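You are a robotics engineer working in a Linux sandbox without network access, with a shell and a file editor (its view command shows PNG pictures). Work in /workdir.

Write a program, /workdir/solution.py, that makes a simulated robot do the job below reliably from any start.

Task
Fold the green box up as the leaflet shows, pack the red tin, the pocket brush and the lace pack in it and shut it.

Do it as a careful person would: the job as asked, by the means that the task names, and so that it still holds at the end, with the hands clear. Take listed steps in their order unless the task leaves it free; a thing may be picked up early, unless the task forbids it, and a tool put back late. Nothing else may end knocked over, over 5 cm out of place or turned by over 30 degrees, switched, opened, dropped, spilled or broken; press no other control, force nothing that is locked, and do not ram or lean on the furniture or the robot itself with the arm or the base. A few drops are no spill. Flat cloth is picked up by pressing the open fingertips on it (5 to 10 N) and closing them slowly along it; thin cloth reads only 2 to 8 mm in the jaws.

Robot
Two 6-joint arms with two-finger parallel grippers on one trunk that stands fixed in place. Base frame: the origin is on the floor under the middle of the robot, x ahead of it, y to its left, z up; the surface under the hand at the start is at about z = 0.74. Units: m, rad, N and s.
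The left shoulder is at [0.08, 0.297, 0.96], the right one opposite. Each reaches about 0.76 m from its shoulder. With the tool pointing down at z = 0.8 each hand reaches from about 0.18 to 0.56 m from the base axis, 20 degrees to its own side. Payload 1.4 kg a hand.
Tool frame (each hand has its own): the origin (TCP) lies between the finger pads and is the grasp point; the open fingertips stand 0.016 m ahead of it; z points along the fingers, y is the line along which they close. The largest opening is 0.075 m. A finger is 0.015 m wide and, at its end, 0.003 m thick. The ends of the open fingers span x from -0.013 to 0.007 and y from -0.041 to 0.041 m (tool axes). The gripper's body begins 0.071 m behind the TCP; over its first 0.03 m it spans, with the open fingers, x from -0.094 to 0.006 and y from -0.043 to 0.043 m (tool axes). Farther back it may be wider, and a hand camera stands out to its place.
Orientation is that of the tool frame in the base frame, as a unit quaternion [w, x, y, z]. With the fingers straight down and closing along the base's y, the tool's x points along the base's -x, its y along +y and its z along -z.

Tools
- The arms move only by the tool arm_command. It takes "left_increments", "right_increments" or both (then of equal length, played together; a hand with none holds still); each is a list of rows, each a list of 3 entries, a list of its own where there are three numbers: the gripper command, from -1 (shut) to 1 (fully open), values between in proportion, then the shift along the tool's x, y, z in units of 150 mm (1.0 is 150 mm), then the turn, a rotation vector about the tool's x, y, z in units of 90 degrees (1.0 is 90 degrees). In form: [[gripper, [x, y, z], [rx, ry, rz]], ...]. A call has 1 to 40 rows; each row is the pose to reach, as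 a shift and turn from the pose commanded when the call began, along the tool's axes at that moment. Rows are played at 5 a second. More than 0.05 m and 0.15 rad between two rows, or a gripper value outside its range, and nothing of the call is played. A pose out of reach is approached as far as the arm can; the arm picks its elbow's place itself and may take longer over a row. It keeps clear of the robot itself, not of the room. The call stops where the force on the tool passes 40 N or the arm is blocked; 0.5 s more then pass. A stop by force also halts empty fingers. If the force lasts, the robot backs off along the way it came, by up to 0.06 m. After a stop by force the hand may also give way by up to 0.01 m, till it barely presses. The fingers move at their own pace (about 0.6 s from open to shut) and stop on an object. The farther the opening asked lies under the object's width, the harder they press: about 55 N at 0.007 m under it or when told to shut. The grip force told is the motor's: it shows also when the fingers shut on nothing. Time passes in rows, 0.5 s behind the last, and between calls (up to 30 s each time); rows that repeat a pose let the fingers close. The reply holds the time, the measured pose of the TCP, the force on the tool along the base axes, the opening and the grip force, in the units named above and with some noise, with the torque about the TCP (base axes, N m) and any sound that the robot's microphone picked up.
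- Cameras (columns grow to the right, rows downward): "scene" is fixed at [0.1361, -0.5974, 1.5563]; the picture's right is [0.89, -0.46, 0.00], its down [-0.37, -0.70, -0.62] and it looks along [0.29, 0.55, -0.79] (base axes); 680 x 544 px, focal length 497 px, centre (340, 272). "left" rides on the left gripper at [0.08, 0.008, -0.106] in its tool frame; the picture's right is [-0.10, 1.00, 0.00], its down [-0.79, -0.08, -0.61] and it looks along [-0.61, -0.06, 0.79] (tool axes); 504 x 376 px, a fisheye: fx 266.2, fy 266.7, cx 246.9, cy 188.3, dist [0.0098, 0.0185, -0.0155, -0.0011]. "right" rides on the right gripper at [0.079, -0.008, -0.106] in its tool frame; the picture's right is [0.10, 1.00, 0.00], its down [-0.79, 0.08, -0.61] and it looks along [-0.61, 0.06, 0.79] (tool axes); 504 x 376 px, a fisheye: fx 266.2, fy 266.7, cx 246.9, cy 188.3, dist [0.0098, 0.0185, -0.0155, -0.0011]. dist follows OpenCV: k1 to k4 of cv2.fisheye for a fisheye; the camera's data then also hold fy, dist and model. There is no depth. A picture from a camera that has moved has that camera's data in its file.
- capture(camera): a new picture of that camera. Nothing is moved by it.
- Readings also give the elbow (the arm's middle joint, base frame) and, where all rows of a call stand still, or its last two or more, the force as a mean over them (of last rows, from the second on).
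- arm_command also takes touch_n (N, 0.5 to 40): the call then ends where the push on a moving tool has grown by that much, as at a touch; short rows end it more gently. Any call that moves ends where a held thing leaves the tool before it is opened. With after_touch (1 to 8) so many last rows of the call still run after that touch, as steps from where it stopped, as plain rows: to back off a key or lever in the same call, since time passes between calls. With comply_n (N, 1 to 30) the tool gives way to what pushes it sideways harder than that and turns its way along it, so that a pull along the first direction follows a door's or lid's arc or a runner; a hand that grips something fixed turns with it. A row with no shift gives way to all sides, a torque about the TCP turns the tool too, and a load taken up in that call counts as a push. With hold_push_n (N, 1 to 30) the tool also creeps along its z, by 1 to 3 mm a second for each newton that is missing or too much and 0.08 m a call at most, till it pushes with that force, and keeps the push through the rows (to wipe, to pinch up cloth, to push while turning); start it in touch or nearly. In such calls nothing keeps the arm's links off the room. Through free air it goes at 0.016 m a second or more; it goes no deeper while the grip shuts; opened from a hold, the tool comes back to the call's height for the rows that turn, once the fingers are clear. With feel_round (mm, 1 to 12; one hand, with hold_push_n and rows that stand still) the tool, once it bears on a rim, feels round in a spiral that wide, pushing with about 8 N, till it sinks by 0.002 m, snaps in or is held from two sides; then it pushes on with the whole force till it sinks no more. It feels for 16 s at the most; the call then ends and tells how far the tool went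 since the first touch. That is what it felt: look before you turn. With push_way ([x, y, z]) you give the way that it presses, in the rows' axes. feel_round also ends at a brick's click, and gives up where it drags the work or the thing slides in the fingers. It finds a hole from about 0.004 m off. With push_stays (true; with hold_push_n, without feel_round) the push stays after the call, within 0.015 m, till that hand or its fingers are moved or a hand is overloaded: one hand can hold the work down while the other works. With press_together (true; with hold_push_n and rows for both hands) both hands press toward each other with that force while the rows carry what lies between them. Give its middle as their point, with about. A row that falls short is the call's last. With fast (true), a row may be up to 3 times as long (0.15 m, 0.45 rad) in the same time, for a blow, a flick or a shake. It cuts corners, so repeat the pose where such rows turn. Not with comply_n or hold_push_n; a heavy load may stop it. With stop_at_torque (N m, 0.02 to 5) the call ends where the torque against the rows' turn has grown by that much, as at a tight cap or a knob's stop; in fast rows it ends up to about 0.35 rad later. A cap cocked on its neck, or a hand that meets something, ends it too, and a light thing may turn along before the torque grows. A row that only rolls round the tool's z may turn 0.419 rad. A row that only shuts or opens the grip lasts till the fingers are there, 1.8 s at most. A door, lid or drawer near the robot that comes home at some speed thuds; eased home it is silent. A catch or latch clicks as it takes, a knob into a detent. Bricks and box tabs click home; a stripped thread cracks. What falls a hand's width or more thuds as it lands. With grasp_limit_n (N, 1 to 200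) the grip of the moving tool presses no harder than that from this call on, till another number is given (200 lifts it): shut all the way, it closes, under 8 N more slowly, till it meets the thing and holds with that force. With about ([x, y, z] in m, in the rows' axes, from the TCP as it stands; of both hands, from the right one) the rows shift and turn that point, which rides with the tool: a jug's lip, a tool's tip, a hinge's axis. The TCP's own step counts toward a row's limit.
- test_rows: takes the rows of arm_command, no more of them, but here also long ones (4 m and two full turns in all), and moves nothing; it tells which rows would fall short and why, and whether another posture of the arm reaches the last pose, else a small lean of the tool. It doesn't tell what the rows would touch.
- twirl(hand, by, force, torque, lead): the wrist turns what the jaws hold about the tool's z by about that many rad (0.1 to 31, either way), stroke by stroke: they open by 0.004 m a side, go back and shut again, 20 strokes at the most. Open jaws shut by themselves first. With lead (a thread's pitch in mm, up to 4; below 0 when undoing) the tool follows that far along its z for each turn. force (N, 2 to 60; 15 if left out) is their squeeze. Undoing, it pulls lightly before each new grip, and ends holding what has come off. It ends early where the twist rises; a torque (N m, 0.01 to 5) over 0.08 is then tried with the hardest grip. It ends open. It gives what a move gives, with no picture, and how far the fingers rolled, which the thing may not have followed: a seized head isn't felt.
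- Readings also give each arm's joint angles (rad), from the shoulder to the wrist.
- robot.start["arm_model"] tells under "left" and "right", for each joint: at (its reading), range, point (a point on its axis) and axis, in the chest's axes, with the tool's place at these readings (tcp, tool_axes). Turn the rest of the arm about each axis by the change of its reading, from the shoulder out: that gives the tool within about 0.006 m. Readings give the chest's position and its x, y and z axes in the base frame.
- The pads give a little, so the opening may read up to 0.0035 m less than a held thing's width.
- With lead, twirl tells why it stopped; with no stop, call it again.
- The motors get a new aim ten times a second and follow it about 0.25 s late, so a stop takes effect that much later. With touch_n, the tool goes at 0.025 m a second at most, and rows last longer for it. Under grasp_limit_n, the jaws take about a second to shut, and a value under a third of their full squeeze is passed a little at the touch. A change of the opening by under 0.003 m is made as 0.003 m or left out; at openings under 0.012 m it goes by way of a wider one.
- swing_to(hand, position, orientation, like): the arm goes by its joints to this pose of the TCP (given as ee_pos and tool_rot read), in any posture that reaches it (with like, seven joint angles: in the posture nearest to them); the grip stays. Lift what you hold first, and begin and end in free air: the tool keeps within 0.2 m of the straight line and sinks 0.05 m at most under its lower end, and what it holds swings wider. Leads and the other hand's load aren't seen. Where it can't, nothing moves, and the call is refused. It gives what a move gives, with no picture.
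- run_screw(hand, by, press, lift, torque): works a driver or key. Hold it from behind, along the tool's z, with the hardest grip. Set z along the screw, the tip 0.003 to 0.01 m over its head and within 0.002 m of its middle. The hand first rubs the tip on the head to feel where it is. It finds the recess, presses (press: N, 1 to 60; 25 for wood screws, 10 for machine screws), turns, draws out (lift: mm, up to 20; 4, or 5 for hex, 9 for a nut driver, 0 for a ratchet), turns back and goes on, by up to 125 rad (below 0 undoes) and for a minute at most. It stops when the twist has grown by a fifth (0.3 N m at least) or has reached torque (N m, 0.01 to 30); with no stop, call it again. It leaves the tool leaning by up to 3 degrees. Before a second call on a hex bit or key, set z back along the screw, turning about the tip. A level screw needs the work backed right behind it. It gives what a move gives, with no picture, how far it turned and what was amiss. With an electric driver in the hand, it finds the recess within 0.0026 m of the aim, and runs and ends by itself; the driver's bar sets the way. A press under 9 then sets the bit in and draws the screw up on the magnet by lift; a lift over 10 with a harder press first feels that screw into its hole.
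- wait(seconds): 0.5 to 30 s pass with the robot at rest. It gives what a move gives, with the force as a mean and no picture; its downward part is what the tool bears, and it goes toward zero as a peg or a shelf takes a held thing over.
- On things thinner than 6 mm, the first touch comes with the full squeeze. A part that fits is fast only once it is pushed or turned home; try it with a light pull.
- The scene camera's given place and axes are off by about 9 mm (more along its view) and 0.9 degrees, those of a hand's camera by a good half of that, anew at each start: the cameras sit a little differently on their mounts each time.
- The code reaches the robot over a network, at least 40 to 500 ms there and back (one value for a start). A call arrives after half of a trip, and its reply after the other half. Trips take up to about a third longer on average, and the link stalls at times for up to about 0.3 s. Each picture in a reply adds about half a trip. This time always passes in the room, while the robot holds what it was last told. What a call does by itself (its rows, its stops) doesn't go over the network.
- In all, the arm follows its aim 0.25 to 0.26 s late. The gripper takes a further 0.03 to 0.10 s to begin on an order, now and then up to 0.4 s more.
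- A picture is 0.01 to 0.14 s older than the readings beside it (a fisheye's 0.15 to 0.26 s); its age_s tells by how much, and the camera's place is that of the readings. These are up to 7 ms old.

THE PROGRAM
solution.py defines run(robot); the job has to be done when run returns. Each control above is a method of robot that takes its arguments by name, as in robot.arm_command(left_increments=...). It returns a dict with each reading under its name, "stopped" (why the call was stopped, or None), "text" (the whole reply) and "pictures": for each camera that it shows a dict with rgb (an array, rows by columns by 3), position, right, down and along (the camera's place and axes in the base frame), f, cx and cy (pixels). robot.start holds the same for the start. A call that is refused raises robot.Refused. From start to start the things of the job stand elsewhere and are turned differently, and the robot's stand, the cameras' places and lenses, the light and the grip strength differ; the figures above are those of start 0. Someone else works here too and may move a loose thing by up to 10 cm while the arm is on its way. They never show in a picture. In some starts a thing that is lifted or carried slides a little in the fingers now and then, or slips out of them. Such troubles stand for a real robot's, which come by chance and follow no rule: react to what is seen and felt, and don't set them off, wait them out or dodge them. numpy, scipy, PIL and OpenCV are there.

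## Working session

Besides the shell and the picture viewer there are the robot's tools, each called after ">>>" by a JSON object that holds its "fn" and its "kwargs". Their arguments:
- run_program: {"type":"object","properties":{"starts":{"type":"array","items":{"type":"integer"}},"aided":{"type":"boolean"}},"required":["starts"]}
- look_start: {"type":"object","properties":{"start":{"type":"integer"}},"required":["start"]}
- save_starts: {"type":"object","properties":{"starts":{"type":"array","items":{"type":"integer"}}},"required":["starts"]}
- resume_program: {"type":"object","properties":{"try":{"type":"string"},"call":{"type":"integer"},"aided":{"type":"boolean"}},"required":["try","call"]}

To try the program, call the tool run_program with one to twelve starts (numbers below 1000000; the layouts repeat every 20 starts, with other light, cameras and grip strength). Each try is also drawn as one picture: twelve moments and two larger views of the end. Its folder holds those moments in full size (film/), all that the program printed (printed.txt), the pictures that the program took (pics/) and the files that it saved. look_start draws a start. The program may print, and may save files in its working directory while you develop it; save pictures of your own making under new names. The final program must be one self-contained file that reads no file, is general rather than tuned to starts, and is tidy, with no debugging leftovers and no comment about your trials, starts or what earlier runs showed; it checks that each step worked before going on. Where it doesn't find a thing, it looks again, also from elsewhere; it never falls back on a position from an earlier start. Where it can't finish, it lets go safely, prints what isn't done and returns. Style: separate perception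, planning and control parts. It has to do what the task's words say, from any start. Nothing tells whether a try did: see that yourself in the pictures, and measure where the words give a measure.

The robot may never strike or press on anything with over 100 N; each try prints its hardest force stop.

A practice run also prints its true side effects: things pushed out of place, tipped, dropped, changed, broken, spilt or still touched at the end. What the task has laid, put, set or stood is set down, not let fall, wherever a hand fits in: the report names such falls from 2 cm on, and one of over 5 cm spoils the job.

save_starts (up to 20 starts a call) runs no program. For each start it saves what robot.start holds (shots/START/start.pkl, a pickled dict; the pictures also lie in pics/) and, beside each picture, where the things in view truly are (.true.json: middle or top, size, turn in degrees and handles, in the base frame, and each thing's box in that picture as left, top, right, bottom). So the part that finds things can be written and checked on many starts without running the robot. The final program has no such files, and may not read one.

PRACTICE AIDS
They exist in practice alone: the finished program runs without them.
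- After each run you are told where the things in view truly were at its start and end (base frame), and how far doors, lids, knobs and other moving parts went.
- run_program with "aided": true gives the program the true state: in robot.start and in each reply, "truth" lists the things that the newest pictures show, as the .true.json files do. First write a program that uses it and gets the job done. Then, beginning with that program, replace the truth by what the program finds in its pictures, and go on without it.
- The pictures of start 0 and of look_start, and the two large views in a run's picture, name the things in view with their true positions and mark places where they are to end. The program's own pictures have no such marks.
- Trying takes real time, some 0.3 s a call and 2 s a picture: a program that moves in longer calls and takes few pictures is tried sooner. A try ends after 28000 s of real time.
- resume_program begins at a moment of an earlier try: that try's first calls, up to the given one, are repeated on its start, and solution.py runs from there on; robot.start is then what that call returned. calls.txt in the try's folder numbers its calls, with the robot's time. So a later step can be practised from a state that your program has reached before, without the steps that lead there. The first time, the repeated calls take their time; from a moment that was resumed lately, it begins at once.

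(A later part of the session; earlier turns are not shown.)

```bash
cd /workdir && cat src/i_job.py
```

```text
# =============================================================================
# The job
# =============================================================================

# Where the box is best worked on (x, y, yaw) with its lid to the right; turned or mirrored if the lid lies to the left.
WALL_STATION, FRONT_STATION, LID_STATION = (0.378, -0.215, 195), (0.37, -0.08, 170), (0.39, -0.10, 178)
GOODS_SPOTS = [np.array([x, y, TABLE_Z]) for x, y in ((0.5, 0.25), (0.33, 0.35), (0.35, 0.1), (0.6, 0.05), (0.45, -0.4))]
BOX_SPOTS = [np.array([x, y, TABLE_Z]) for x, y in ((0.42, -0.4), (0.45, -0.15), (0.42, 0.15))]
SPRUNG_LID = {"back": 50, "lid": 42}  # where a lid that was nearly shut springs back to
COMFORT = 0.5  # a plan worth less than this is a reason to slide the box to a better place
SLANT_SHORTFALL = 8 * MM  # a slanted hand comes down short of an item by this times the sine of its slant


class Job:
    def __init__(self, robot):
        self.arms = Arms(robot)
        self.cameras, self.planner = Cameras(self.arms), Planner(self.arms)
        self.parked = {hand: parking(hand, robot.start["pictures"]["scene"]["position"]) for hand in HANDS}
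        self.station, self.board, self.locked, self.doubted, self.slips = WALL_STATION, None, [], Pose(), 0

    @property
    def box(self):
        return self.planner.box

    # ----- moving about

    def go(self, hand, way, margin=0.015):
        for _ in range(3):
            if not self.arms.travel(hand, self.planner.transit(hand, way, margin)):
                return
        raise Failure("the %s hand's way is blocked" % hand)

    def park(self, *hands):
        for hand in hands:
            if np.linalg.norm(self.arms.pose(hand).p - self.parked[hand].p) > 0.04:
                self.go(hand, Way(self.parked[hand], MAX_GAP))

    def look_from(self, hand, target, bearing, **stance):
        way = self.planner.viewpoint(hand, target, bearing, **stance)
        if way is None:
            return []
        self.park(other(hand))
        return [] if self.arms.travel(hand, self.planner.transit(hand, way, 0.028)) else [self.cameras.look(hand)]

    def look_at(self, spot, aside=0.0):
        hand = nearer_hand(spot)
        return self.look_from(hand, spot, bearing_of(spot - ARM_BASE[hand]) + aside)

    # ----- finding things

    def survey(self):
        """Finds the blank, calibrates both arms and the scene camera on it, and maps what stands near."""
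        first = [self.cameras.view(name, picture) for name, picture in self.arms.robot.start["pictures"].items()]
        self.planner.set_box(search_blank(first) or Box(Pose()))
        if not any(self.measure_blank(earlier) for earlier in (first, [], [])) and self.cameras.scene is None:
            raise Failure("the flat box cannot be made out")
        self.check_board()

    def find_blank(self, scene, earlier):
        """A coarse pose of the blank from the scene picture, or if need be from the hands' pictures too."""
        blank = search_blank([scene]) or search_blank([scene] + earlier)
        return blank or search_blank([scene] + [view for spot in BOX_SPOTS for view in self.look_at(spot)])

    def overview(self):
        self.park(*HANDS)
        return self.cameras.look("scene")

    def measure_blank(self, earlier):
        """One round of the survey. Returns False if the blank was not seen well or did not lie still."""
        self.cameras.scene = None
        scene = self.overview()
        blank = self.find_blank(scene, earlier)
        if blank is None:
            return False
        self.planner.set_box(blank)
        self.map_table(earlier + [scene])
        views = [view for hand in HANDS for view in self.circle(hand)]
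        again = self.overview()
        self.cameras.learn_tints(views + [scene, again])
        calibrated = calibrate(views, blank)
        if calibrated is None:
            return False
        self.arms.recalibrate(calibrated[0])
        self.planner.set_box(calibrated[1])
        self.cameras.scene = Fit([scene], self.box, 1e-5, reaches=(24, 16, 10, 6, 4, 3)).views[0].pose
        for view in views + [scene]:
            self.cameras.place(view)
        self.map_table([scene] + views)
        return not stirred(scene, again)

    def circle(self, hand):
        """Pictures of the blank in many postures of one arm."""
        base, views = ARM_BASE[hand], []
        spots = sorted((self.box.at(0, y, 0) for y in (-110, 0, 130, 220)), key=lambda spot: np.linalg.norm(spot - base))
        for k, (roll, lean, pitch, distance) in enumerate(((-80, -15, 0, 0.27), (-70, 12, 15, 0.22), (0, 20, 20, 0.3),
                                                           (5, -15, 0, 0.23), (75, -20, 10, 0.3), (80, 15, 0, 0.24))):
            for spot in spots[k % 3::-1]:
                seen = self.look_from(hand, spot, bearing_of(spot - base) + roll, lean=lean, pitch=pitch, distance=distance)
                views += seen
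                if seen:
                    break
        return views

    def map_table(self, views):
        self.map_board(views)
        leaflet = find_leaflet(views)
        if leaflet:
            middle = leaflet @ Pose((0.045, 0, LEAFLET[1] / 2 - 0.03))
            self.planner.slabs["leaflet"] = Slab(middle, (0.1, *(LEAFLET + [0.02, 0.08])))

    def map_board(self, views):
        board = find_board(views)
        if board:
            self.board = board
            self.planner.slabs["board"] = Slab(board.shifted(-UP * BOARD[2] / 2), BOARD + [0, BOARD_LABEL, 0])
            self.planner.slabs["goods"] = Slab(board.shifted(UP * 0.011), (0.095, 0.25, 0.022))
        return board

    def check_board(self):
        """Takes a near look at the goods' board, searching the table for it if need be."""
        for spot in ([self.board.p] if self.board else []) + GOODS_SPOTS:
            views = self.look_at(spot, -25)
            if self.map_board(views):
                self.map_board(views + self.look_at(self.board.p, 25))
                return
        raise Failure("the goods are nowhere to be seen")

    def observe(self, hand, worked, *outcomes):
        """Looks at the box from two sides, and from more if need be, until its model fits the pictures.

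        If it may have been moved or its lid may have sprung up, a first look is taken before the hand moves.
        """
        guesses, views, fit = [*outcomes, self.box], [], None
        sprung = [self.box.folded(SPRUNG_LID)] if worked[0] == "lid" else []
        if sprung or not outcomes:
            glances = [self.cameras.look(eye) for eye in (hand, "scene")]
            guesses.insert(0, track(glances, guesses + sprung, worked, self.locked).box)
        self.planner.set_box(*guesses)
        ahead = wrap(2 * self.box.pose.yaw()) / 2
        nearer = math.copysign(70, wrap(self.arms.pose(hand).yaw() + 180 - ahead))
        for eye, aside in itertools.product((hand, other(hand)), (nearer, -nearer, 0)):
            along = self.box.pose.inverse()(self.box.crease(worked[0]).p)[1] / MM
            seen = self.look_from(eye, self.box.at(0, 0.85 * along, 20) + turn(UP, ahead)[:, 0] * 0.035, ahead + aside)
            views += seen + ([self.cameras.look("scene")] if seen and not views else [])
            if seen and len(views) > 2:
                fit = track(views, guesses + sprung, worked, self.locked)
                if fit.sound and (fit.doubt.get(worked[0], 0) < 2 and max(fit.doubt.values(), default=0) < 6 or len(views) > 4):
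                    break
                self.planner.set_box(fit.box, *guesses)
        if not fit or not fit.sound:
            raise Failure("the box cannot be made out")
        self.planner.set_box(fit.box)

    def drift(self, hand):
        """The small shift from the model to the box as a hand sees it from close by, or None if it has been moved."""
        loose = {name: 1.5 for name in HINGES if abs(self.box.angles[name]) > 8}
        fit = Fit([self.cameras.look(hand)], self.box, 0.004, loose, (12, 8, 5, 3))
        shift, tool = fit.box.pose @ self.box.pose.inverse(), self.arms.pose(hand)
        if fit.matched > 0.45 * fit.expected - 3 and tool.apart(shift @ tool, 0.05) < 7.5 * MM:
            return shift
        checked, self.doubted = self.doubted.apart(self.box.pose) < 5 * MM, self.box.pose
        return Pose() if checked else None

    def find(self, name):
        """Looks for an item, first where it should be, and notes all the goods in sight."""
        slabs = self.planner.slabs
        spots = [slabs[name].pose.p if name in slabs else self.board.p, *np.linspace(self.box.pose.p, self.board.p, 3)]
        for aside, spot in [*itertools.product((0, 70, -70), spots), *itertools.product((0,), GOODS_SPOTS)]:
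            for view in self.look_at(spot, aside):
                found = {each: find_item(view, each, spot, self.box, self.board) for each in GOODS}
                slabs.update({each: Slab(pose, GOODS[each]) for each, pose in found.items() if pose})
                if found[name]:
                    return
        raise Failure("the %s is nowhere to be seen" % name)

    def item_drift(self, hand, name):
        """The shift from an item's model to the item as a hand sees it from close by, or None if it is gone."""
        model = self.planner.slabs[name].pose
        seen = find_item(self.cameras.look(hand), name, model.p, self.box, self.board)
        if seen is None:
            return None
        shortfall = self.arms.pose(hand).R[:, 2] * [1, 1, 0] * SLANT_SHORTFALL
        seen = Pose(seen.p + shortfall, turn(UP, wrap(2 * (seen.yaw() - model.yaw())) / 2) @ model.R)
        self.planner.slabs[name] = Slab(seen, GOODS[name])
        return seen @ model.inverse() if seen.apart(model, 0.04) < 25 * MM else None

    # ----- doing one step

    def approach(self, hand, strokes, margin=0.015):
        """Takes a hand to where some strokes begin and fits them to the box as seen from there; None if it is gone."""
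        self.go(hand, strokes[0].ways[0], margin)
        shift = self.drift(hand)
        return shift and [stroke.moved(shift) for stroke in strokes]

    def perform(self, plan):
        """Carries out a plan. Returns False if the box was no longer where the plan has it."""
        hand, helper = plan.hand, other(plan.hand)
        self.park(hand if plan.pin else helper)
        pin = self.approach(helper, plan.pin) if plan.pin else []
        if pin is None:
            return False
        pinned = pin and plan.option.pins.during.stop or len(plan.strokes)
        slipped = bool(self.arms.play(helper, pin[:2])) and self.arms.pose(helper).apart(pin[1].ways[-1].pose, 0) > 5 * MM
        self.slips += slipped
        strokes = None if slipped else self.approach(hand, plan.strokes)
        stopped = strokes and self.arms.play(hand, strokes[:pinned])
        self.arms.play(helper, pin[2:])
        if stopped or strokes and self.arms.play(hand, strokes[pinned:]):
            self.arms.let_go(hand)
        return bool(strokes)

    def attempt(self, plan, worked, outcome):
        """Carries out a plan and looks at what came of it."""
        performed = self.perform(plan)
        self.observe(plan.hand, worked, *[outcome] * performed)
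        return performed

    def slide(self, goal):
        """Slides the box to a pose by one of its standing sides, in stages if need be."""
        for _ in range(5):
            if goal.apart(self.box.pose) < 0.014:
                return
            stages = [self.box.pose.towards(goal, share) for share in (1.0, 0.6, 0.35, 0.2)]
            plans = ((stage, self.planner.plan(drag_action(self.box, stage), least))
                     for least in (0.5, 0.2) for stage in stages)
            stage, plan = next((found for found in plans if found[1]), (None, None))
            if plan is None:
                return
            self.attempt(plan, SIDES, Box(stage, self.box.angles))

    def station_pose(self):
        x, y, yaw = self.station
        if self.box.pose.R[0, 0] > 0:
            y, yaw = (y, yaw - 180) if self.station == WALL_STATION else (-y, 180 - yaw)
        return Pose.planar(x, y, TABLE_Z, yaw)

    def move_to(self, station):
        self.station = station
        self.slide(next(self.planner.places(self.station_pose()), self.box.pose))

    def prepare(self, make, avoid=()):
        """Plans an action, first sliding the box to a better place for it if that is needed and possible."""
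        def fresh():
            action = make(self.box)
            for index in avoid:
                action.options[index % len(action.options)].penalty += 0.3
            return action

        for _ in range(2):
            action = fresh()
            plan = self.planner.plan(action, 0.05)
            best, goal = plan.worth + 0.1 if plan else -np.inf, None
            if best >= COMFORT + 0.1 or not handles(self.box):
                break
            for pose in itertools.islice(self.planner.places(self.station_pose()), 500):
                there = self.planner.plan(action, max(best, 0.2), pose, enough=0.85)
                if there and there.worth > best:
                    best, goal = there.worth, pose
                if best >= COMFORT + 0.2:
                    break
            if goal is None:
                break
            self.slide(goal)
        else:
            plan = self.planner.plan(fresh(), 0.05)
        if plan is None:
            raise Failure("neither hand can reach to %s" % action.name)
        return plan

    def work(self, what, done, make, hinges, tries=7):
        """Repeats an action, differently if it did not help, until it has had its effect."""
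        failed = {}
        for _ in range(tries):
            if done():
                return
            before = self.box.angles[hinges[0]]
            plan = self.prepare(make, failed.get(make(self.box).name, ()))
            if self.attempt(plan, hinges, self.box.folded(plan.outcome)) and self.box.angles[hinges[0]] < before + 4:
                failed.setdefault(plan.action.name, []).append(plan.action.options.index(plan.option))
        if not done():
            raise Failure("%s: it stands at %.0f degrees" % (what, self.box.angles[hinges[0]]))

    def crease(self, name, least):
        self.work("folding the " + title(name), lambda: self.box.angles[name] >= least,
                  lambda box: crease_action(box, name), family(name), 10)

    # ----- the steps

    def raise_sides(self):
        def ease(name):
            plan = self.planner.plan(crease_action(self.box, name))
            return plan.worth if plan else -1

        first, second = sorted(SIDES, key=ease, reverse=True)
        self.crease(first, 56)
        self.move_to(WALL_STATION)
        self.crease(second, 86)
        self.crease(first, 86)

    def turn_in(self, ears, least):
        for name in ears:
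            self.work("turning in the " + title(name), lambda: self.box.angles[name] >= least,
                      lambda box: ear_action(box, name), [name, PANELS[name].parent])

    def turn_ears(self):
        self.turn_in(BACK_EARS + FRONT_EARS, 83)
        self.turn_in(FRONT_EARS, 79)

    def square_sides(self):
        """The ear of a side that leans outward stands too high for the rim to fold over it."""
        for name in SIDES:
            with contextlib.suppress(Failure):
                self.work("squaring the side", lambda: self.box.angles[name] >= 85, lambda box: square_action(box, name),
                          family(name), 2)

    def hook_front(self):
        """Rolls the front wall over the ears, with its rim creased more sharply each time that it has sprung back."""
        for _ in range(6):
            if self.box.angles["front"] >= HOOKED:
                return
            self.square_sides()
            if self.box.angles["front"] >= 25:
                self.attempt(self.prepare(flatten_action), FRONT, self.box)
            self.attempt(self.prepare(roll_action), FRONT, self.box.folded(dict.fromkeys(FRONT, 90)))
        if self.box.angles["front"] < HOOKED:
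            raise Failure("the front wall does not stay up")

    def roll_front(self):
        self.crease("inner", 14)
        self.station, self.arms.clicks = FRONT_STATION, 0
        for force in (21, 26, 30, 30):
            self.hook_front()
            seated = self.attempt(self.prepare(lambda box: seat_action(box, force)), FRONT, self.box)
            if seated and self.box.angles["front"] >= HOOKED:
                if self.arms.clicks >= 2:
                    break
                self.attempt(self.prepare(roll_action), FRONT, self.box)
        self.hook_front()
        if self.arms.clicks < 2:
            print("The front wall's tabs were not heard to click home.")
        self.locked = FRONT + SIDES
        self.planner.set_box(self.box.folded(dict.fromkeys(self.locked, 90)))

    def crease_lid(self):
        self.move_to(LID_STATION)
        self.crease("flap", 62)
        for name in WINGS:
            self.crease(name, 88)

    def raise_back(self):
        self.turn_in(BACK_EARS, 79)
        self.work("lifting the lid", lambda: self.box.angles["back"] >= 11, lift_action, LID[:3] + BACK_EARS)
        self.work("raising the back wall", lambda: self.box.angles["back"] >= 30, raise_action, LID[:3] + BACK_EARS)

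    def pack(self):
        self.check_board()
        del self.planner.slabs["goods"]
        for name in GOODS:
            with contextlib.suppress(Failure):
                self.pack_item(name)
        for name in GOODS:
            if name not in self.planner.slabs or not self.packed(name):
                self.pack_item(name)

    def packed(self, name, slack=0.0):
        """Whether an item lies in the box, clear of where the wings and the flap go in."""
        pose, half = self.box.pose.inverse() @ self.planner.slabs[name].pose, GOODS[name][:2] / 2
        extent = half if name == "red tin" else abs(pose.R[:2, :2]) @ half
        wing = WINGS[int(pose.p[0] < 0)]
        room = np.clip(84 + polar(PANELS[wing].length, self.box.angles[wing])[0], 78, 83)
        return np.all(abs(pose.p[:2] - [0, 5 * MM]) + extent < np.array([room, 72]) * MM + slack)

    def make_way(self, name):
        """Slides the box to where an item can be both taken and put into it. Returns whether there is such a place."""
        for pose in itertools.islice(self.planner.places(self.station_pose()), 0, 1200, 8):
            if plan_transfer(self.planner.with_box(Box(pose, self.box.angles)), name, 0.25)[1]:
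                self.slide(pose)
                return True
        return False

    def pack_item(self, name):
        self.find(name)
        for _ in range(8):
            if self.packed(name):
                return
            worth, taking, grip = plan_transfer(self.planner, name, -0.3)
            if taking is None and self.packed(name, 15 * MM):
                return
            raking = worth < 0.15 and self.planner.plan(rake_action(self.planner.slabs, name), 0.05)
            if worth < 0.15 and not raking:
                if self.make_way(name):
                    continue
                raking = self.planner.plan(rake_action(self.planner.slabs, name, 20 * MM), 0.05)
            if not raking and not taking:
                raise Failure("the %s is out of reach" % name)
            self.transfer(name, raking or taking, None if raking else grip)
        if not self.packed(name):
            raise Failure("the %s does not get into the box" % name)

    def transfer(self, name, taking, grip):
        """Takes an item into the box, or without a grip only rakes it nearer, and looks where it then lies."""
        hand = taking.hand
        self.park(other(hand))
        self.go(hand, taking.strokes[0].ways[0])
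        shift = self.item_drift(hand, name)
        if shift:
            if self.planner.rate(hand, taking.strokes, taking.action.touched, shift=shift) < 0:
                return
            stopped = self.arms.play(hand, [stroke.moved(shift) for stroke in taking.strokes])
            if stopped or grip and not self.set_down(hand, name, grip):
                self.arms.let_go(hand)
        self.find(name)

    def set_down(self, hand, name, grip):
        """Sets a held item down in the box, or else back where it lay. Returns False if it is lost or the hand stopped."""
        origin = self.planner.slabs.pop(name).pose
        for _ in range(3):
            setting = self.arms.holding(hand) and self.planner.plan(put_action(self.box, name, hand, grip), -0.2)
            strokes = setting and self.approach(hand, setting.strokes, 0.04)
            if strokes or not setting:
                break
            self.observe(hand, LID[:3])
        if not self.arms.holding(hand):
            return False
        if not strokes:
            strokes = put(origin @ grip.inverse(), GOODS[name][1])
            self.go(hand, strokes[0].ways[0], 0.04)
        self.planner.slabs[name] = Slab(strokes[1].ways[0].pose @ grip, GOODS[name])
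        return not self.arms.play(hand, strokes)

    def shut(self):
        for name in GOODS:
            self.planner.slabs.pop(name, None)
        self.slips = 0
        self.work("shutting the lid", lambda: self.box.angles["lid"] + self.box.angles["back"] > 174,
                  lambda box: shut_action(box, self.slips), ["lid", "back", "flap"])


def run(robot):
    job = Job(robot)
    steps = [("finding the box", job.survey), ("sides up", job.raise_sides), ("ears in", job.turn_ears),
             ("front wall", job.roll_front), ("flap and wings", job.crease_lid), ("back wall", job.raise_back),
             ("packing", job.pack), ("shutting", job.shut)]
    for count, (_, step) in enumerate(steps):
        try:
            step()
        except (Failure, robot.Refused) as trouble:
            print("Stopped: %s. Not done: %s." % (trouble, ", ".join(name for name, _ in steps[count:])))
            break
    for hand in HANDS:
        try:
            job.park(hand)
        except (Failure, robot.Refused) as trouble:
            print("The %s hand could not be taken back: %s." % (hand, trouble))
```

```bash
cd /workdir && cat src/f_folds.py
```

```text
# =============================================================================
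# Planning: the strokes that fold a crease
# =============================================================================

KEEP = 0.57  # the share of a held fold that the card keeps
HOOKED = 82  # the front wall stands this steeply only while the inner wall hooks over the ears
GOODS_SQUEEZE = 9.0


def polar(radius, degrees):
    return radius * np.array([math.cos(math.radians(degrees)), math.sin(math.radians(degrees))])


def spaced(first, last, step):
    return np.linspace(first, last, max(1, math.ceil(abs(last - first) / step)) + 1)


class Stance:
    """How a hand stands at a crease: spun about its fingers, and tilted along the crease.

    Points are (x, z) in mm in the crease's frame; `lean` turns the hand the way the crease folds.
    """

    def __init__(self, crease, spin, tilt):
        self.crease = crease
        self.R = turn((1, 0, 0), tilt) @ axes_zy(-UP, (1, 0, 0)) @ turn(UP, spin)
        self.outer = round(self.R[0, 1])
        slope = self.R[2, 0] if abs(tilt) < 60 else 0
        self.corner = TIP[0] if abs(slope) < 0.05 else TIP_CORNERS[int(slope < 0)]

    def way(self, point, lean, gap, finger=0, opening=None, force=(0, 0)):
        """Puts the outer (1) or inner (-1) fingertip, or the middle between them (0), on a point."""
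        at = (self.corner, self.outer * finger * gap / 2, 16)
        way = place(self.crease.R @ turn((0, -1, 0), lean) @ self.R, self.crease([point[0] * MM, 0, point[1] * MM]),
                    gap if opening is None else opening, at)
        return way.pushing(self.crease.R @ [force[0], 0, force[1]], at)


def pry(stance, length, angle, top):
    """Lifts a panel off the table: one fingertip presses it by the crease, the other grips its edge."""
    foot, gap = 5.0, length - 5.0

    def held(lean, opening, press):
        point = polar(foot + lean / 12, lean) + polar(1.5, lean + 90)
        return stance.way(point, lean - 3, gap, -1, opening, (0, -press))

    def spread(height, inner=0.0, outer=0.0):
        way = stance.way((foot - 2, height), -2.7, gap + 8, -1, force=(0, -inner))
        return way.pushing(-UP * outer, (stance.corner, stance.outer * (gap + 8) / 2, 16))

    eased = 0.55 * top + 8
    gripping = held(0, 0, 20).pushing(-UP * 3, (stance.corner, stance.outer * gap / 2, 16))
    return [Stroke([spread(30 + length * math.sin(math.radians(angle))), spread(10)], 10),
            Stroke([spread(1.5), spread(1.5, 20, 3)], 5),
            Stroke([gripping] * 3, 10, hold=0.5, grasp_limit_n=7), Stroke([held(2, 0, 21)] * 3, 10, hold=0.5, grasp_limit_n=16),
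            Stroke([held(lean, 0, 21) for lean in spaced(2, top, 10)], 6, hold=2.0 if top > 45 else 7.0),
            Stroke([held(eased, 0, 18)], 10),
            Stroke([held(eased, gap + 12, 6), held(eased, gap + 12, 0).backed(25)], 10, grasp_limit_n=200)]


def swing(stance, radius, angle, top, press, hold):
    """Turns a clamped panel about its crease, holds it there, eases it back and lets go."""
    def held(at, gap=0, force=0):
        return stance.way(polar(radius, at), at - 90, gap).pushing(-UP * force)

    rest = max(KEEP * top + 3, min(angle, 80))
    return [Stroke([held(at, 0, press) for at in spaced(angle, top, 12)], 11, hold=hold),
            Stroke([held(at) for at in spaced(top, rest, 12)] + [held(rest, gap) for gap in (12, 20, 28)], 12)]


def raise_and_swing(stance, length, angle, top):
    """Shuts the jaws on a half-raised panel while lifting with its edge, then swings it on to `top`."""
    depth = min(length * math.sin(math.radians(angle)) - 3, 24)

    def closing(at, slack=0.0, force=0.0):
        gap = depth / math.tan(math.radians(at)) + 3 / math.sin(math.radians(at))
        tip = polar(length, at) + [1.5 + slack, -depth]
        return stance.way(tip, 0, min(gap + 2 * slack, 75), 1, force=(0, -force))

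    around = closing(angle, 6)
    gaps = spaced(depth / math.tan(math.radians(angle)), 0, 3.5)
    strokes = [Stroke([around.backed(depth + 15), around], 10),
               Stroke([closing(math.degrees(math.atan2(depth, gap)), 0, 3) for gap in gaps], 6),
               *swing(stance, length - depth, 90, top, 4, 7.0)]
    return strokes + [Stroke([strokes[-1].ways[-1].backed(depth + 15)], 15)]


def fold_over(stance, length, angle, top, steepest):
    """One fingertip stands on the parent panel while the other closes on a standing panel and presses it far over."""
    foot = min(57, 66 - length * math.cos(math.radians(angle)))
    stand, flat = np.array([-foot, 2.8]), steepest + 90

    def way(at, slack=0.0, press=1.0):
        late = max(at - flat, 0) / (top - flat)
        if late:
            span = polar(polar(1, flat) @ stand, at) + polar(1.5, at - 90) - stand
            lean, gap = math.degrees(math.atan2(span[1], span[0])), np.linalg.norm(span)
        else:
            lean = np.interp(at, (angle, 105), (4, steepest))
            gap = min((polar(length, at) - stand) @ polar(1, lean) + 1.5 + slack, 75)
        held = stance.way(stand, lean, gap, -1, gap - late * press, press * np.array([-4 * late, -20 + 10 * late]))
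        return held.pushing(-UP * 18 * late * press, (stance.corner, stance.outer * gap / 2, 16))

    around, free = way(angle, 12, 0), way(angle, 75, 0)
    return [Stroke([around.backed(length + 12), around.backed(8)], 10), Stroke([around, way(angle, 12)], 5),
            Stroke([way(at) for at in np.r_[spaced(angle, flat, 10), spaced(flat, top, 9)[1:]]], 5, hold=8.0),
            Stroke([way(at, 2, 0.7) for at in spaced(top, 100, 15)[1:]] + [free, free.backed(length + 12)], 10)]


def press_over(stance, length, angle, top):
    """Presses on the edge of a standing panel and walks it over and down."""
    def on_edge(at, force, above=0.0):
        tip = polar(length, at) + [1.5, 1.5 * abs(math.cos(math.radians(at))) + above]
        return stance.way(tip, 0, 0, force=(-0.25 * force if at < 115 else 0, -force))

    rest = KEEP * top
    return [Stroke([on_edge(angle, 0, 25), on_edge(angle, 0, 5)], 10),
            Stroke([on_edge(angle, 0), on_edge(angle + 2, 5)], 4),
            Stroke([on_edge(at, np.interp(at, (110, 150), (5, 8))) for at in spaced(angle, top, 12)[1:]], 6, hold=9.0,
                   firm=10, settle=1.2),
            Stroke([on_edge(at, 0) for at in spaced(top, rest + 15, 10)] + [on_edge(rest + 15, 0, 25)], 8)]


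def ear_radius(stance):
    """How far from its crease an ear is held, so that the slanted edge of the finger stays clear of the side wall."""
    slant = stance.R @ [-1, 0, -1]
    return max(36.0, 21.5 - 22 * slant[2] / abs(slant[1]))


def roll_ear(stance, angle, top):
    """Clamps an upright ear from above and rolls it about its crease."""
    around = stance.way(polar(ear_radius(stance), angle), angle - 90, 30)
    strokes = [Stroke([around.backed(40), around], 10), *swing(stance, ear_radius(stance), angle, top, 2, 6.0)]
    return strokes + [Stroke([strokes[-1].ways[-1].backed(40)], 15)]


def carry(stance, angle, lean, shift):
    """Clamps a standing wall and slides the whole box by a rigid shift."""
    opening = 28 + 24 * abs(math.cos(math.radians(angle - lean)))
    around, held = stance.way(polar(46, angle) - polar(12, 90 + lean), lean, opening), stance.way(polar(34, 90 + lean), lean, 0)
    count = math.ceil(max(np.linalg.norm((shift @ held.pose).minus(held.pose) * [1, 1, 1, 0, 0, 0.3]) / 0.03, 1))
    ways = [Way((held.pose.towards(shift @ held.pose, share)).shifted(UP * MM), 0.0) for share in np.arange(count + 1) / count]
    free = around.moved(shift)
    return [Stroke([around.backed(40), around], 10), Stroke([held] * 2, 4), Stroke(ways, 12), Stroke([free] * 2, 4),
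            Stroke([free.backed(40)], 12)]


def square(stance, angle):
    """Clamps a wall that leans outward and stands it upright."""
    around = stance.way(polar(46, (angle + 90) / 2) - [0, 12], 0, 40)
    held, free = (stance.way(polar(34, 93), 3, gap) for gap in (0, 28))
    return [Stroke([around.backed(40), around], 10), Stroke([held] * 3, 4, hold=4.0), Stroke([free, free, free.backed(40)], 12)]


def on_inner(stance, up, over, down, inset, lean, slack):
    """Puts the inner fingertip on the inner wall, `inset` mm from its edge, the outer one `slack` mm off the front wall."""
    top, slope, across = polar(PANELS["front"].length, up), up + over + down, polar(1, lean)
    edge = top + polar(PANELS["rim"].length, up + over) + polar(PANELS["inner"].length, slope)
    slope = max(slope, 105 + lean)
    inset = min(inset, edge[1] - 2.5) if slope < 90 else inset
    tip = edge - polar(inset, slope) + polar(3, slope - 90) + polar(2.1, lean - 45)
    gap = (top + polar(1.5, up - 90) - tip) @ across + slack
    gap = float(np.clip(min(gap, (tip[1] - 8) / max(-across[1], 0.01)), 0, 75))
    return stance.way(tip, lean, gap, -1).folding({"front": up, "rim": over, "inner": down})


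def through(make, stance, *stages):
    """Waypoints made from rows of values, and from those between the rows."""
    columns = np.array(stages, float).T
    return [make(stance, *(np.interp(at, range(len(stages)), column) for column in columns))
            for at in spaced(0, len(stages) - 1, 0.34)]


def raise_front(stance, pried):
    """Raises the front wall by the inner wall's edge, then anew from close by the rim, so that the rim's crease gives."""
    rising = through(on_inner, stance, (0, 0, pried, 18, -30, -75), (35, 6, pried + 8, 18, -30, -75),
                     (65, 8, pried + 12, 18, -30, -75), (88, 8, 33, 17, -30, -75))
    outward = stance.crease.R[:, 0] * MM
    again = through(on_inner, stance, (32, 0, 20, 50, -30, 10), (60, 2, 22, 50, -30, 15), (90, 5, 25, 50, -25, 20))
    before, off, anew = (Way(way.pose.shifted(outward * 12), way.opening) for way in (rising[0], rising[3], again[0]))
    return [Stroke([before.raised(35), before]), Stroke(rising, 8, hold=3.0, firm=8), Stroke(rising[-3:3:-2] + [off, anew]),
            Stroke(again, 8, firm=8),
            Stroke(through(on_inner, stance, (90, 15, 36, 50, -22, 20), (90, 50, 40, 50, -12, 20), (90, 84, 35, 48, -5, 18)), 4,
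                   firm=15, settle=1.5)]


def flatten_rim(crease, tilt, angle):
    """Sharpens the rim's crease: the lower finger stands the front wall up, then the higher one presses on its ridge."""
    gap, side = 20.5 / abs(math.sin(math.radians(tilt))), np.sign(tilt)
    higher = (0.5, side * gap / 2, 16)

    def way(up, height, off=0.0, force=(0, 0, 0)):
        spread = gap * math.cos(math.radians(tilt))
        R = turn(UP, side * math.degrees(math.asin((12.5 + off) / spread))) @ turn((1, 0, 0), tilt) @ DOWN
        x, z = polar(PANELS["front"].length, up) + [-5, height]
        held = place(crease.R @ R, crease(np.array([x, side * spread, z]) * MM), gap, higher)
        return held.pushing(crease.R @ force, higher).folding({"front": max(up, angle)})

    before, rising = way(angle - 12, 18), spaced(angle, 90, 8)
    return [Stroke([before.raised(45), before]), Stroke([way(up, 13) for up in rising], 6, firm=6, settle=1.5),
            Stroke([way(90, 6, 0, (-2, 0, 0)), way(90, 6, 0, (-2, 0, -8)), way(90, 6, 8, (-3, 0, -10)),
                    way(91, 2, 10, (-7, 0, -37))], 5, hold=7.0),
            Stroke([way(90, 4, 8)] + [way(up, 14, 8) for up in rising[::-1]] + [before, before.raised(45)])]


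def push_front(stance, angle):
    """The outer finger stands up a front wall that has sprung back, the inner one reaching over it."""
    def behind(up, off=0.0):
        return stance.way(polar(PANELS["front"].length, up) - polar(11, max(up, 60)) + polar(2 + off, up - 90), -30, 70, 1)

    return [Stroke([behind(angle, 12).backed(35), behind(angle, 12)]),
            Stroke([behind(up) for up in spaced(angle, 90, 10)], 6, firm=6),
            Stroke([stance.way((1.5, 48), lean, gap, 1) for lean, gap in ((-25, 52), (-12, 44), (-4, 42))], 5, firm=6)]


def click_tabs(stance):
    """Squeezes the tabs over the base to their slots, then leans the hand so that its inner finger draws them in."""
    rolled = {"front": 90, "rim": 90, "inner": 90}

    def pinch(gap):
        return stance.way((0, 18), 2, gap, 1, gap if gap > 10 else 0).folding(rolled)

    def lever(lean, squeeze, press=16):
        gap = (9.8 + 40 * math.sin(math.radians(lean))) / math.cos(math.radians(lean))
        held = stance.way(np.array([1.5, PANELS["front"].length]) + polar(40, lean - 90), lean, gap, 1, 0, (0, -press))
        held.wrench[3:] += stance.crease.R @ [0, -44 * MM * squeeze, 0]
        return held.folding(rolled)

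    eased, free = stance.way((-3.4, 19), 0, 25).folding(rolled), stance.way((-6, 22), 0, 75).folding(rolled)
    return [Stroke([pinch(gap) for gap in (19, 15, 9.8, 9.8, 9.8, 9.8)], 5, grasp_limit_n=30),
            Stroke([lever(0, 0), lever(0, 20), lever(3, 30), lever(5, 30), lever(7, 30)], 5, until_click=True),
            Stroke([lever(lean, 45) for lean in (8, 10, 12, 13)], 5, until_click=True, grasp_limit_n=45),
            Stroke([lever(5, 20, 8), eased] + [free] * 3 + [free.backed(70)], 12, grasp_limit_n=200)]


def roll_over(stance, front, inner):
    """Raises the front wall, rolls the inner wall down behind the ears and clicks its tabs home."""
    rolling = through(on_inner, stance, (90, 86, 34, 36, -2, 8), (90, 90, 42, 18, 0, 0), (90, 90, 50, 14, 2, 0),
                      (90, 90, 62, 14, 2, 0), (90, 88, 74, 14, 2, 0))
    if front >= HOOKED:
        before = on_inner(stance, 90, 90, 42, 18, 0, 8)
        rising, rolling = [Stroke([before.raised(50), before])], rolling[4:]
    else:
        rising = raise_front(stance, min(inner, 25)) if front < 25 else push_front(stance, front)
    return [*rising, Stroke(rolling, 5, firm=10, within=18), *click_tabs(stance)]


def lid_point(back, lid, along, off):
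    """A point so many mm along the lid and off its outside, in the frame of the back wall's crease."""
    return polar(PANELS["back"].length, back) + polar(along, back + lid) + polar(off, back + lid - 90)


def flap_point(back, lid, flap, along, off):
    slope = back + lid + flap
    return lid_point(back, lid, PANELS["lid"].length, 0) + polar(along, slope) + polar(off, slope - 90)


def lift_lid(box, along, spin, tilt, top):
    """Starts the back wall's crease: the clamped flap lifts the lid off the table, pulling it straight."""
    back, lid, flap = (box.angles[name] for name in ("back", "lid", "flap"))

    def held(at, gap=0, pull=0):
        folds = {"back": at, "lid": lid + pull * 3}
        stance = Stance(box.folded(folds).crease("flap", along), spin, tilt)
        return stance.way(polar(26, flap), flap - 90, gap, force=(pull, 0)).folding(folds)

    rest = KEEP * top - 9
    return [Stroke([held(back, 28).backed(40), held(back, 28)], 10), Stroke([held(back)] * 2),
            Stroke([held(at, 0, min(at - back, 16) / 8) for at in spaced(back, top, 8)], 12, hold=5.0),
            Stroke([held(at) for at in spaced(top, rest, 8)] + [held(rest, 32)] * 2 + [held(rest, 32).backed(45)], 14)]


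def on_lid(stance, folds, lean, gap, off=0.0, force=0.0):
    """Puts the rear fingertip on the outside of the lid, or its flank under the lid's edge while that is low."""
    edge, slope = lid_point(folds["back"], folds["lid"], PANELS["lid"].length, 0), folds["back"] + folds["lid"]
    slope = max(slope, 106 + lean)
    blunt = 3 * max(1 - gap / 6, 0) * max(math.sin(math.radians(lean - slope + 270)), 0)
    tip = edge - polar(min(48, edge[1] - 18), slope) + polar(3 + blunt + off, slope - 90) + polar(2.1, lean - 135)
    return stance.way(tip, lean, gap, 1, force=polar(force, slope + 105)).folding(folds)


def raise_back(stance, back, lid, top):
    """Stands the back wall up by pushing on the lid, holds it there and lets it spring back."""
    def way(wall, bend=0.0, off=0.0, force=0.0):
        return on_lid(stance, {"back": wall, "lid": lid + bend}, -50, 0, off, force)

    rest = KEEP * top - 7
    return [Stroke([way(back, 0, 14).backed(50), way(back, 0, 14)], 10),
            Stroke([way(wall, min(wall - back, 12), 0, 2) for wall in spaced(back, top, 9)], 9, hold=7.0, firm=5),
            Stroke([way(wall) for wall in spaced(top, rest, 10)] + [way(rest, 0, 18), way(rest, 0, 18).backed(60)], 14)]


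def shut(stance, back, lid, flap):
    """Pushes the lid over with the rear fingertip; the front one folds the flap in behind the rim."""
    def way(wall, cover, lean, gap, off=0.0, force=0.0, tuck=flap):
        return on_lid(stance, {"back": wall, "lid": cover, "flap": tuck}, lean, gap, off, force)

    def tucking(cover, tuck, force):
        reach = lid_point(90, cover, 105, 3) - flap_point(90, cover, tuck, 33, 3)
        lean, gap = math.degrees(math.atan2(reach[1], reach[0])), np.linalg.norm(reach) - 3
        push = polar(force, cover + 255)
        return way(90, cover, lean, gap, 0, 1, tuck).pushing(stance.crease.R @ [push[0], 0, push[1]],
                                                             (stance.corner, -stance.outer * gap / 2, 16))

    bent = min(lid + (90 - back) / 3, 50)
    before, flush = way(back, lid, -50, 0, 15), way(90, 90, 0, 51, tuck=90)
    rising = [way(wall, np.interp(wall, (back, 90), (lid, bent)), -50, 0, 0, 1.5) for wall in spaced(back, 90, 8)]
    over = [way(90, cover, -48, 0, 0, 2) for cover in spaced(bent, 55, 8)[1:]]
    reaching = [way(90, 55, -42, 72, 0, 2), way(90, 58, -22, 72, 0, 2), tucking(60, flap, 0)]
    retreat = [*reaching[::-1], way(90, 50, -50, 0, 4), *rising[::-1], before]
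    return [Stroke([before.backed(50), before], 10), Stroke(rising + over, 8, firm=5), Stroke(reaching, 6, firm=5),
            Stroke([tucking(61, tuck, 5) for tuck in spaced(flap, 114, 11)[1:]], 5, firm=7, retreat=retreat, settle=1.5),
            Stroke([tucking(cover, 114, 5) for cover in spaced(61, 76, 4)[1:]], 5, firm=7, within=7,
                   retreat=[tucking(61, 114, 5)] + retreat),
            Stroke([way(90, 79, 14, 54, 0, 2, 95), way(90, 84, 0, 54, 0, 3, 92)], 5),
            Stroke([flush.pushing(-UP * force) for force in (4, 12)], 5, hold=1.5),
            Stroke([flush, flush.raised(60), flush.raised(140)], 10)]


def pin(R, point, force, drag, hold):
    """Presses the fingertips on a point of the card, and takes them off again."""
    down = place(R, point, 0)
    approach = [down.raised(12).backed(55), down.raised(8)]
    return [Stroke(approach, 15),
            Stroke([down, down.pushing(-UP * force), down.pushing(drag - UP * force)], 6, hold, within=28),
            Stroke([down] + approach[::-1], 15)]


def grip_on(item, R):
    """The tool pose whose pads lie over the middle of an item, the fingertips just clear of what it rests on."""
    pad, half = np.array([-3, 0, 8]) * MM, item.half[1]
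    lowest = min((R @ (np.array([x * MM, y, TIP_AHEAD]) - pad))[2] for x in TIP_CORNERS for y in (-half, half))
    return Pose(item.pose.p + UP * (2.5 * MM - item.half[2] - lowest) - R @ pad, R)


def pick(item, R):
    around = Way(grip_on(item, R), min(2 * item.half[1] + 26 * MM, MAX_GAP))
    held = Way(around.pose, 2 * item.half[1]).pushing(-UP * 1.2)
    return [Stroke([around.backed(20).raised(30), around.backed(20), around, around.pushing(-UP * 1.2)], 8),
            Stroke([held] * 7, carrying=True, grasp_limit_n=GOODS_SQUEEZE),
            Stroke([held.raised(20), held.backed(20).raised(30)], carrying=True)]


def put(pose, width):
    held, free = Way(pose, width), Way(pose, width + 10 * MM)
    return [Stroke([held.backed(40).raised(45), held.backed(20).raised(10), held.raised(8)], carrying=True),
            Stroke([held, held.pushing(-UP * 2)], 4, carrying=True), Stroke([free] * 4, grasp_limit_n=200),
            Stroke([free.backed(20), free.backed(40).raised(45)], 10)]


def rake(item, way, distance, tilt, spin):
    """Draws an item some way nearer with the fingertips hooked behind it."""
    R = axes_zx(-UP - way * math.tan(math.radians(tilt)), way) @ turn(UP, spin)
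    corner, hook = (TIP_CORNERS[1], 0, 16) if spin == 0 else TIP, 8 * MM
    behind = abs(way @ item.pose.R[:, :2]) @ item.half[:2] + hook * math.tan(math.radians(tilt + (spin != 0) * 12))
    first, last = (place(R, item.pose.p + way * (along - behind) + UP * (item.half[2] - hook), 0, corner)
                   for along in (-8 * MM, distance))
    return [Stroke([first.raised(25).backed(15), first.raised(14), first], 8), Stroke([last], 6),
            Stroke([last.raised(14), last.raised(25).backed(15)], 8)]
```

```bash
cd /workdir && cat dev/harness.py dev/x1.py dev/r7.py dev/r8.py dev/sl.sh
```

```text
import pickle, os, re, sys, time, glob
np.set_printoptions(precision=1,suppress=True,linewidth=200)
class Spy:
    """dev wrapper: prints unusual reply lines, collects truth"""
    def __init__(s,robot):
        s._r=robot; s.start=robot.start; s.Refused=robot.Refused; s.truth={}; s.n=0; s._note(robot.start)
    def _note(s,rep):
        for t in rep.get('truth') or []: s.truth[t['name']]=t
        s.fresh=[t['name'] for t in rep.get('truth') or []]
    def __getattr__(s,name):
        def f(**k):
            rep=getattr(s._r,name)(**k); s._note(rep); s.n+=1
            if name!='capture':
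                for l in rep['text'].split('\n'):
                    if not re.match(r'(stops so far|left_|right_|chest|time_s|(left|right) joints allow)',l): log('  !',s.n,name,l[:200])
            return rep
        return f
Arms.force=lambda self,hand:np.array(self.reply.get(hand+'_mean force',self.reply[hand+'_contact_force']))
def log(*a):
    with open('log.txt','a') as f: print(*a,file=f)
def ckname(r): return '/workdir/ck/%.1f_%s.pkl'%(r['time_s'],'_'.join('%.3f'%v for v in r['left_ee_pos']+r['right_ee_pos']))
def enc(o):
    if isinstance(o,Pose): return ('Pose',o.p,o.R)
    if isinstance(o,Box): return ('Box',enc(o.pose),o.angles)
    if isinstance(o,Slab): return ('Slab',enc(o.pose),o.half*2)
    if isinstance(o,dict): return {k:enc(v) for k,v in o.items()}
    if isinstance(o,list): return [enc(v) for v in o]
    return o
def dec(o):
    if isinstance(o,tuple) and isinstance(o[0],str) and o[0] in('Pose','Box','Slab'): return Pose(o[1],o[2]) if o[0]=='Pose' else {'Box':Box,'Slab':Slab}[o[0]](dec(o[1]),o[2])
    if isinstance(o,dict): return {k:dec(v) for k,v in o.items()}
    if isinstance(o,list): return [dec(v) for v in o]
    return o
def overlay(view,box,name=None):
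    im=np.ascontiguousarray(view.rgb[...,::-1]).copy(); im=cv2.resize(im,None,fx=1.5,fy=1.5)
    im[cv2.resize(view.blocked,None,fx=1.5,fy=1.5)>.5,0]|=64
    for n,f in box.frames().items():
        P=f(EDGES[n][0]); uv=view.project(P); d=np.linalg.norm(P-view.pose.p,axis=1); vis=cast(box.frames(),view.pose.p,(P-view.pose.p)/d[:,None])[0]>d-.005
        for u,v in zip(uv,vis):
            if v and abs(u).max()<2000: cv2.circle(im,(int((u[0]*1.5+.25)*16),int((u[1]*1.5+.25)*16)),16,(0,0,255),-1,shift=4)
    if name: cv2.imwrite(name,im)
    return im
NAMES={'front':'front wall','rim':'wall top','inner':'inner wall','back':'back wall','lid':'lid','flap':'lid flap'}
for _s,_n in((1,'right'),(-1,'left')): NAMES|={('side',_s):_n+' side',('front ear',_s):_n+' front ear',('back ear',_s):_n+' back ear',('wing',_s):_n+' lid wing'}
def tangles(robot):
    out={k:robot.truth['green box '+n]['now'] for k,n in NAMES.items() if 'green box '+n in robot.truth}
    for n,t in robot.truth.items():
        if 'flap' in n and 'now' in t: out['flap']=t['now']
    return out
def short(n): return n[:2] if isinstance(n,str) else ''.join(w[0] for w in n[0].split())+'+-'[n[1]<0]
def astr(a,ref=None): return ' '.join('%s%.0f'%(short(k),v) for k,v in a.items() if abs(v-(ref[k] if ref else 0))>1.5)
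def pstr(p): return '(%.0f,%.0f,%.0f)'%(p.p[0]*1000,p.p[1]*1000,p.yaw()%360)
def encview(v): return {a:enc(b) if a!='blocked' else np.packbits(b>.5) for a,b in v.__dict__.items() if a in('name','given','pose','focal','centre','lens','doubt','read','blocked','tint')}|{'png':cv2.imencode('.png',v.rgb)[1]}
def decview(d):
    v=View.__new__(View); v.__dict__.update(dec(d)); v.rgb=cv2.imdecode(d['png'],1); v.blocked=np.unpackbits(d['blocked']).reshape(v.rgb.shape[:2]).astype(np.float32); v.balance(v.tint)
    v.block_slab(ROBOT_PLATE)
    return v
def load(f):
    d=pickle.load(open(f,'rb')); vs=d.pop('views'); return dec(d)|{'views':[decview(v) for v in vs]}
STEPS='survey raise_sides turn_ears roll_front crease_lid raise_back pack shut'.split()
class Dev(Job):
    """logging, checkpoints and dumps"""
    def __init__(s,robot):
        robot.start.setdefault('pictures',{}).setdefault('scene',{'position':[0,0,2]})
        s.robot=Spy(robot); super().__init__(s.robot); s.step=0; s.off=np.zeros(6); s.count=0; s.tag=''; look=s.cameras.look
        def spy(n): s.seen=look(n); return s.seen
        play=s.arms.play
        def pl(h,S):
            r=play(h,S)
            if r: log('  stopped',h,r[:40],s.arms.lag(h)*1000)
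            return r
        s.arms.play=pl
        s.cameras.look=spy
    def save(s):
        A=s.arms; A.wait(.5)
        d=dict(cal={h:c.values for h,c in A.calibration.items()},cmd=enc(A.commanded),way={h:(enc(w.pose),w.opening,w.wrench) for h,w in A.way.items()},n=s.robot.n,truth=s.robot.truth,
               own=enc({k:v for k,v in s.__dict__.items() if k not in('robot','arms','cameras','planner','seen','perform')}),box=enc(s.box),slabs=enc(s.planner.slabs),tints=s.cameras.tints,scene=enc(s.cameras.scene),clicks=A.clicks)
        pickle.dump(d,open(ckname(A.reply),'wb')); return s.robot.n
    def restore(s,f=None):
        A=s.arms
        if f is None:
            if s.robot.start['time_s']<1: return
            f=ckname(s.robot.start)
            if not os.path.exists(f):
                key=lambda n:np.array([float(v) for v in n[12:-4].split('_')]); f=min(glob.glob('/workdir/ck/*'),key=lambda n:np.abs((key(n)-key(f))*[.001,1,1,1,1,1,1]).sum()); print('nearest ck',f)
        d=pickle.load(open(f,'rb')); s.robot.n=d['n']; s.robot.truth=d['truth']; A.clicks=d['clicks']
        A.calibration={h:Calibration(h,v if len(v)==18 else np.r_[v[:10],0,0,v[10:]]) for h,v in d['cal'].items()}; A.commanded=dec(d['cmd']); A.way={h:Way(dec(w[0]),*w[1:]) for h,w in d['way'].items()}
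        s.__dict__.update(dec(d['own'])); s.planner.set_box(dec(d['box'])); s.planner.slabs=dec(d['slabs']); s.cameras.tints=d['tints']; s.cameras.scene=dec(d['scene'])
    def dump(s,kind,views,**k):
        s.count+=1; pickle.dump(enc(dict(tag=s.tag,true=tangles(s.robot),truth=s.robot.truth,off=s.off,slabs=s.planner.slabs,board=s.board)|k)|dict(views=[encview(v) for v in views]),open('%s%03d.pkl'%(kind,s.count),'wb'))
    def true_pose(s):
        tb=s.robot.truth['green box']; return Pose.planar(*tb['centre'][:2],.74,tb['yaw'])
    def map_table(s,views):
        if not s.cameras.scene: return super().map_table(views)
        if 'green box' in s.robot.truth: s.off=s.box.pose.minus(s.true_pose())
        s.dump('sur',views,box=s.box); super().map_table(views); L=s.planner.slabs.get('leaflet')
        log('survey',len(views),'box',pstr(s.box.pose),'off',s.off*[1e3,1e3,1e3,57,57,57],'board',s.board and pstr(s.board),'leaflet',L and pstr(L.pose@Pose((-.045,0,-.1275))))
    def perform(s,plan):
        a=plan.option.arguments; s.tag='%s %s r%.2f p%.2f#%d%s'%(plan.action.name,plan.hand[0],plan.rating,plan.option.penalty,plan.action.options.index(plan.option),' pin' if plan.pin else '')
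        return super().perform(plan)
    def observe(s,hand,worked,*outcomes):
        old=s.box; t0=s.arms.reply['time_s']; LAST.clear()
        try: super().observe(hand,worked,*outcomes)
        finally:
            if LAST: s.dump('obs',LAST['views'],box=LAST['guesses'][0],prev=old,hinges=worked,fixed=s.locked,fit=LAST['fit'].box)
        d=(outcomes[0] if outcomes else old).pose.inverse()@s.box.pose; tb=s.robot.truth.get('green box',{}); tr=tangles(s.robot); F=LAST['fit']
        err=' '.join('%s%.0f'%(short(k),tr[k]) for k in tr if abs(s.box.angles[k]-tr[k])>(2.5 if k==worked[0] else 6))
        log('%d t%.0f o%d %s: %s%s | v%d %.2f at %s d %s %.1f%s'%(s.save(),s.arms.reply['time_s'],s.count,s.tag,astr(s.box.angles,old.angles),err and ' TRUE '+err,len(LAST['views']),F.matched/F.expected,pstr(s.box.pose),np.round(d.p[:2]*1000).astype(int),d.yaw(),' TILT %s'%tb['tilt'] if tb.get('tilt',0)>1 else '')); s.tag=''
    def drift(s,hand):
        r=super().drift(hand); s.dump('app',[s.seen],box=s.box); T=s.arms.pose(hand); s.tag+=' ~%s'%('MOVED' if r is None else '%.0f'%(1000*T.apart(r@T,.05))); return r
    def find(s,name):
        try: super().find(name)
        finally: s.dump('goo',[s.seen],box=s.box)
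        log(s.save(),'t%.0f o%d goods'%(s.arms.reply['time_s'],s.count),name,s.box.pose.inverse()(s.planner.slabs[name].pose.p)*1000,s.robot.truth.get(name,{}).get('tilt'))
    def item_drift(s,hand,name):
        p=s.planner.slabs[name].pose; r=super().item_drift(hand,name); s.dump('gap',[s.seen],box=s.box); log('  item drift',r and '%.0f'%(1000*p.apart(r@p,.04))); return r
    def transfer(s,name,taking,grip):
        log('  transfer',taking.action.name,taking.hand,'%.2f'%taking.worth,taking.option.arguments[-3:]); return super().transfer(name,taking,grip)
Aided=Dev
LAST={}; _track=track
def track(views,guesses,*a):
    F=_track(views,guesses,*a); LAST.update(views=views,guesses=guesses,fit=F); return F
def drive(J,last='shut'):
    J.restore()
    try:
        while J.step<=STEPS.index(last):
            getattr(J,STEPS[J.step])(); J.step+=1; log(J.save(),'DONE',STEPS[J.step-1],'t%.0f'%J.arms.reply['time_s'],astr(tangles(J.robot)))
    except Failure as e: log('FAILED',e); print('FAILED',STEPS[J.step],e)
    J.park(*HANDS); J.cameras.look('scene'); print('END',astr(tangles(J.robot)))
def peek(J,tag,h,frame,names,cam='scene'):
    J.cameras.look(cam); A=J.arms; I=frame.inverse(); o=np.array(TIP)*MM; P=A.pose(h)(o); t=tangles(J.robot)
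    print(f"{tag} tip={I(P)*1000} lag={I.R@(P-A.way[h].pose(o))*1000} F={I.R@A.force(h)} gap={A.gap(h)*1000:.1f} eff={I.R@A.effort[h]}",*['%s %.0f'%(short(n),t[n]) for n in names])
def spyroll(J,names=('roll',)):
    play=J.arms.play; move=J.arms.move; state={'on':None}
    perform=J.perform
    def pf(plan):
        state['on']=plan.hand if plan.action.name in names else None; state['n']=0; state['box']=J.box; state['t0']=J.true_pose()
        try: return perform(plan)
        finally: state['on']=None
    J.perform=pf
    def mv(ways,speed=42,**o):
        r=move(ways,speed,**o); h=state['on']
        if h and h in ways and speed<20:
            state['n']+=1
            J.cameras.look('scene'); A=J.arms; I=state['box'].crease('front').inverse(); t=tangles(J.robot)
            T=A.pose(h); W=A.way[h]; s=-np.sign((I.R@T.R[:,1])[0]); o_=np.array([-1,s*A.gap(h)*500,16])*MM
            d=state['t0'].inverse()@J.true_pose()
            log(state['n'],'tip',(I(T(o_))*1000)[[0,2]].round(),'lag',(I.R@(T(o_)-W.pose(o_))*1000)[[0,2]].round(),'g%.0f'%(A.gap(h)*1000),'e',(I.R@A.effort[h])[[0,2]].round(),'F%.0f'%np.linalg.norm(A.force(h)),*['%s%.0f'%(short(n),t[n]) for n in ['front','rim','inner']+SIDES],'box',(d.p[:2]*1000).round(),J.robot.truth['green box'].get('tilt',''))
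        return r
    J.arms.move=mv
def run(robot): drive(Aided(robot))
def run(robot):
    J=Aided(robot); J.restore(); spyroll(J,('flatten',)); J.station=FRONT_STATION
    J.attempt(J.prepare(flatten_action), FRONT, J.box)
    print(astr(tangles(J.robot)))
    J.attempt(J.prepare(roll_action), FRONT, J.box.folded(dict.fromkeys(FRONT, 90))); print('END',astr(tangles(J.robot)),J.arms.clicks)
def run(robot):
    J=Aided(robot); J.restore(); spyroll(J); J.station=FRONT_STATION
    J.perform(J.prepare(roll_action)); J.cameras.look('scene'); print('END',astr(tangles(J.robot)),J.arms.clicks)
sed -E 's/ s\+(8[89]|9[0-2]) s-(8[89]|9[01])//; s/ 0$//; s/\.//g; s/ +/ /g; s/tip //; s/lag //; s/box //' $1/log.txt | tr '\n' ';'
```

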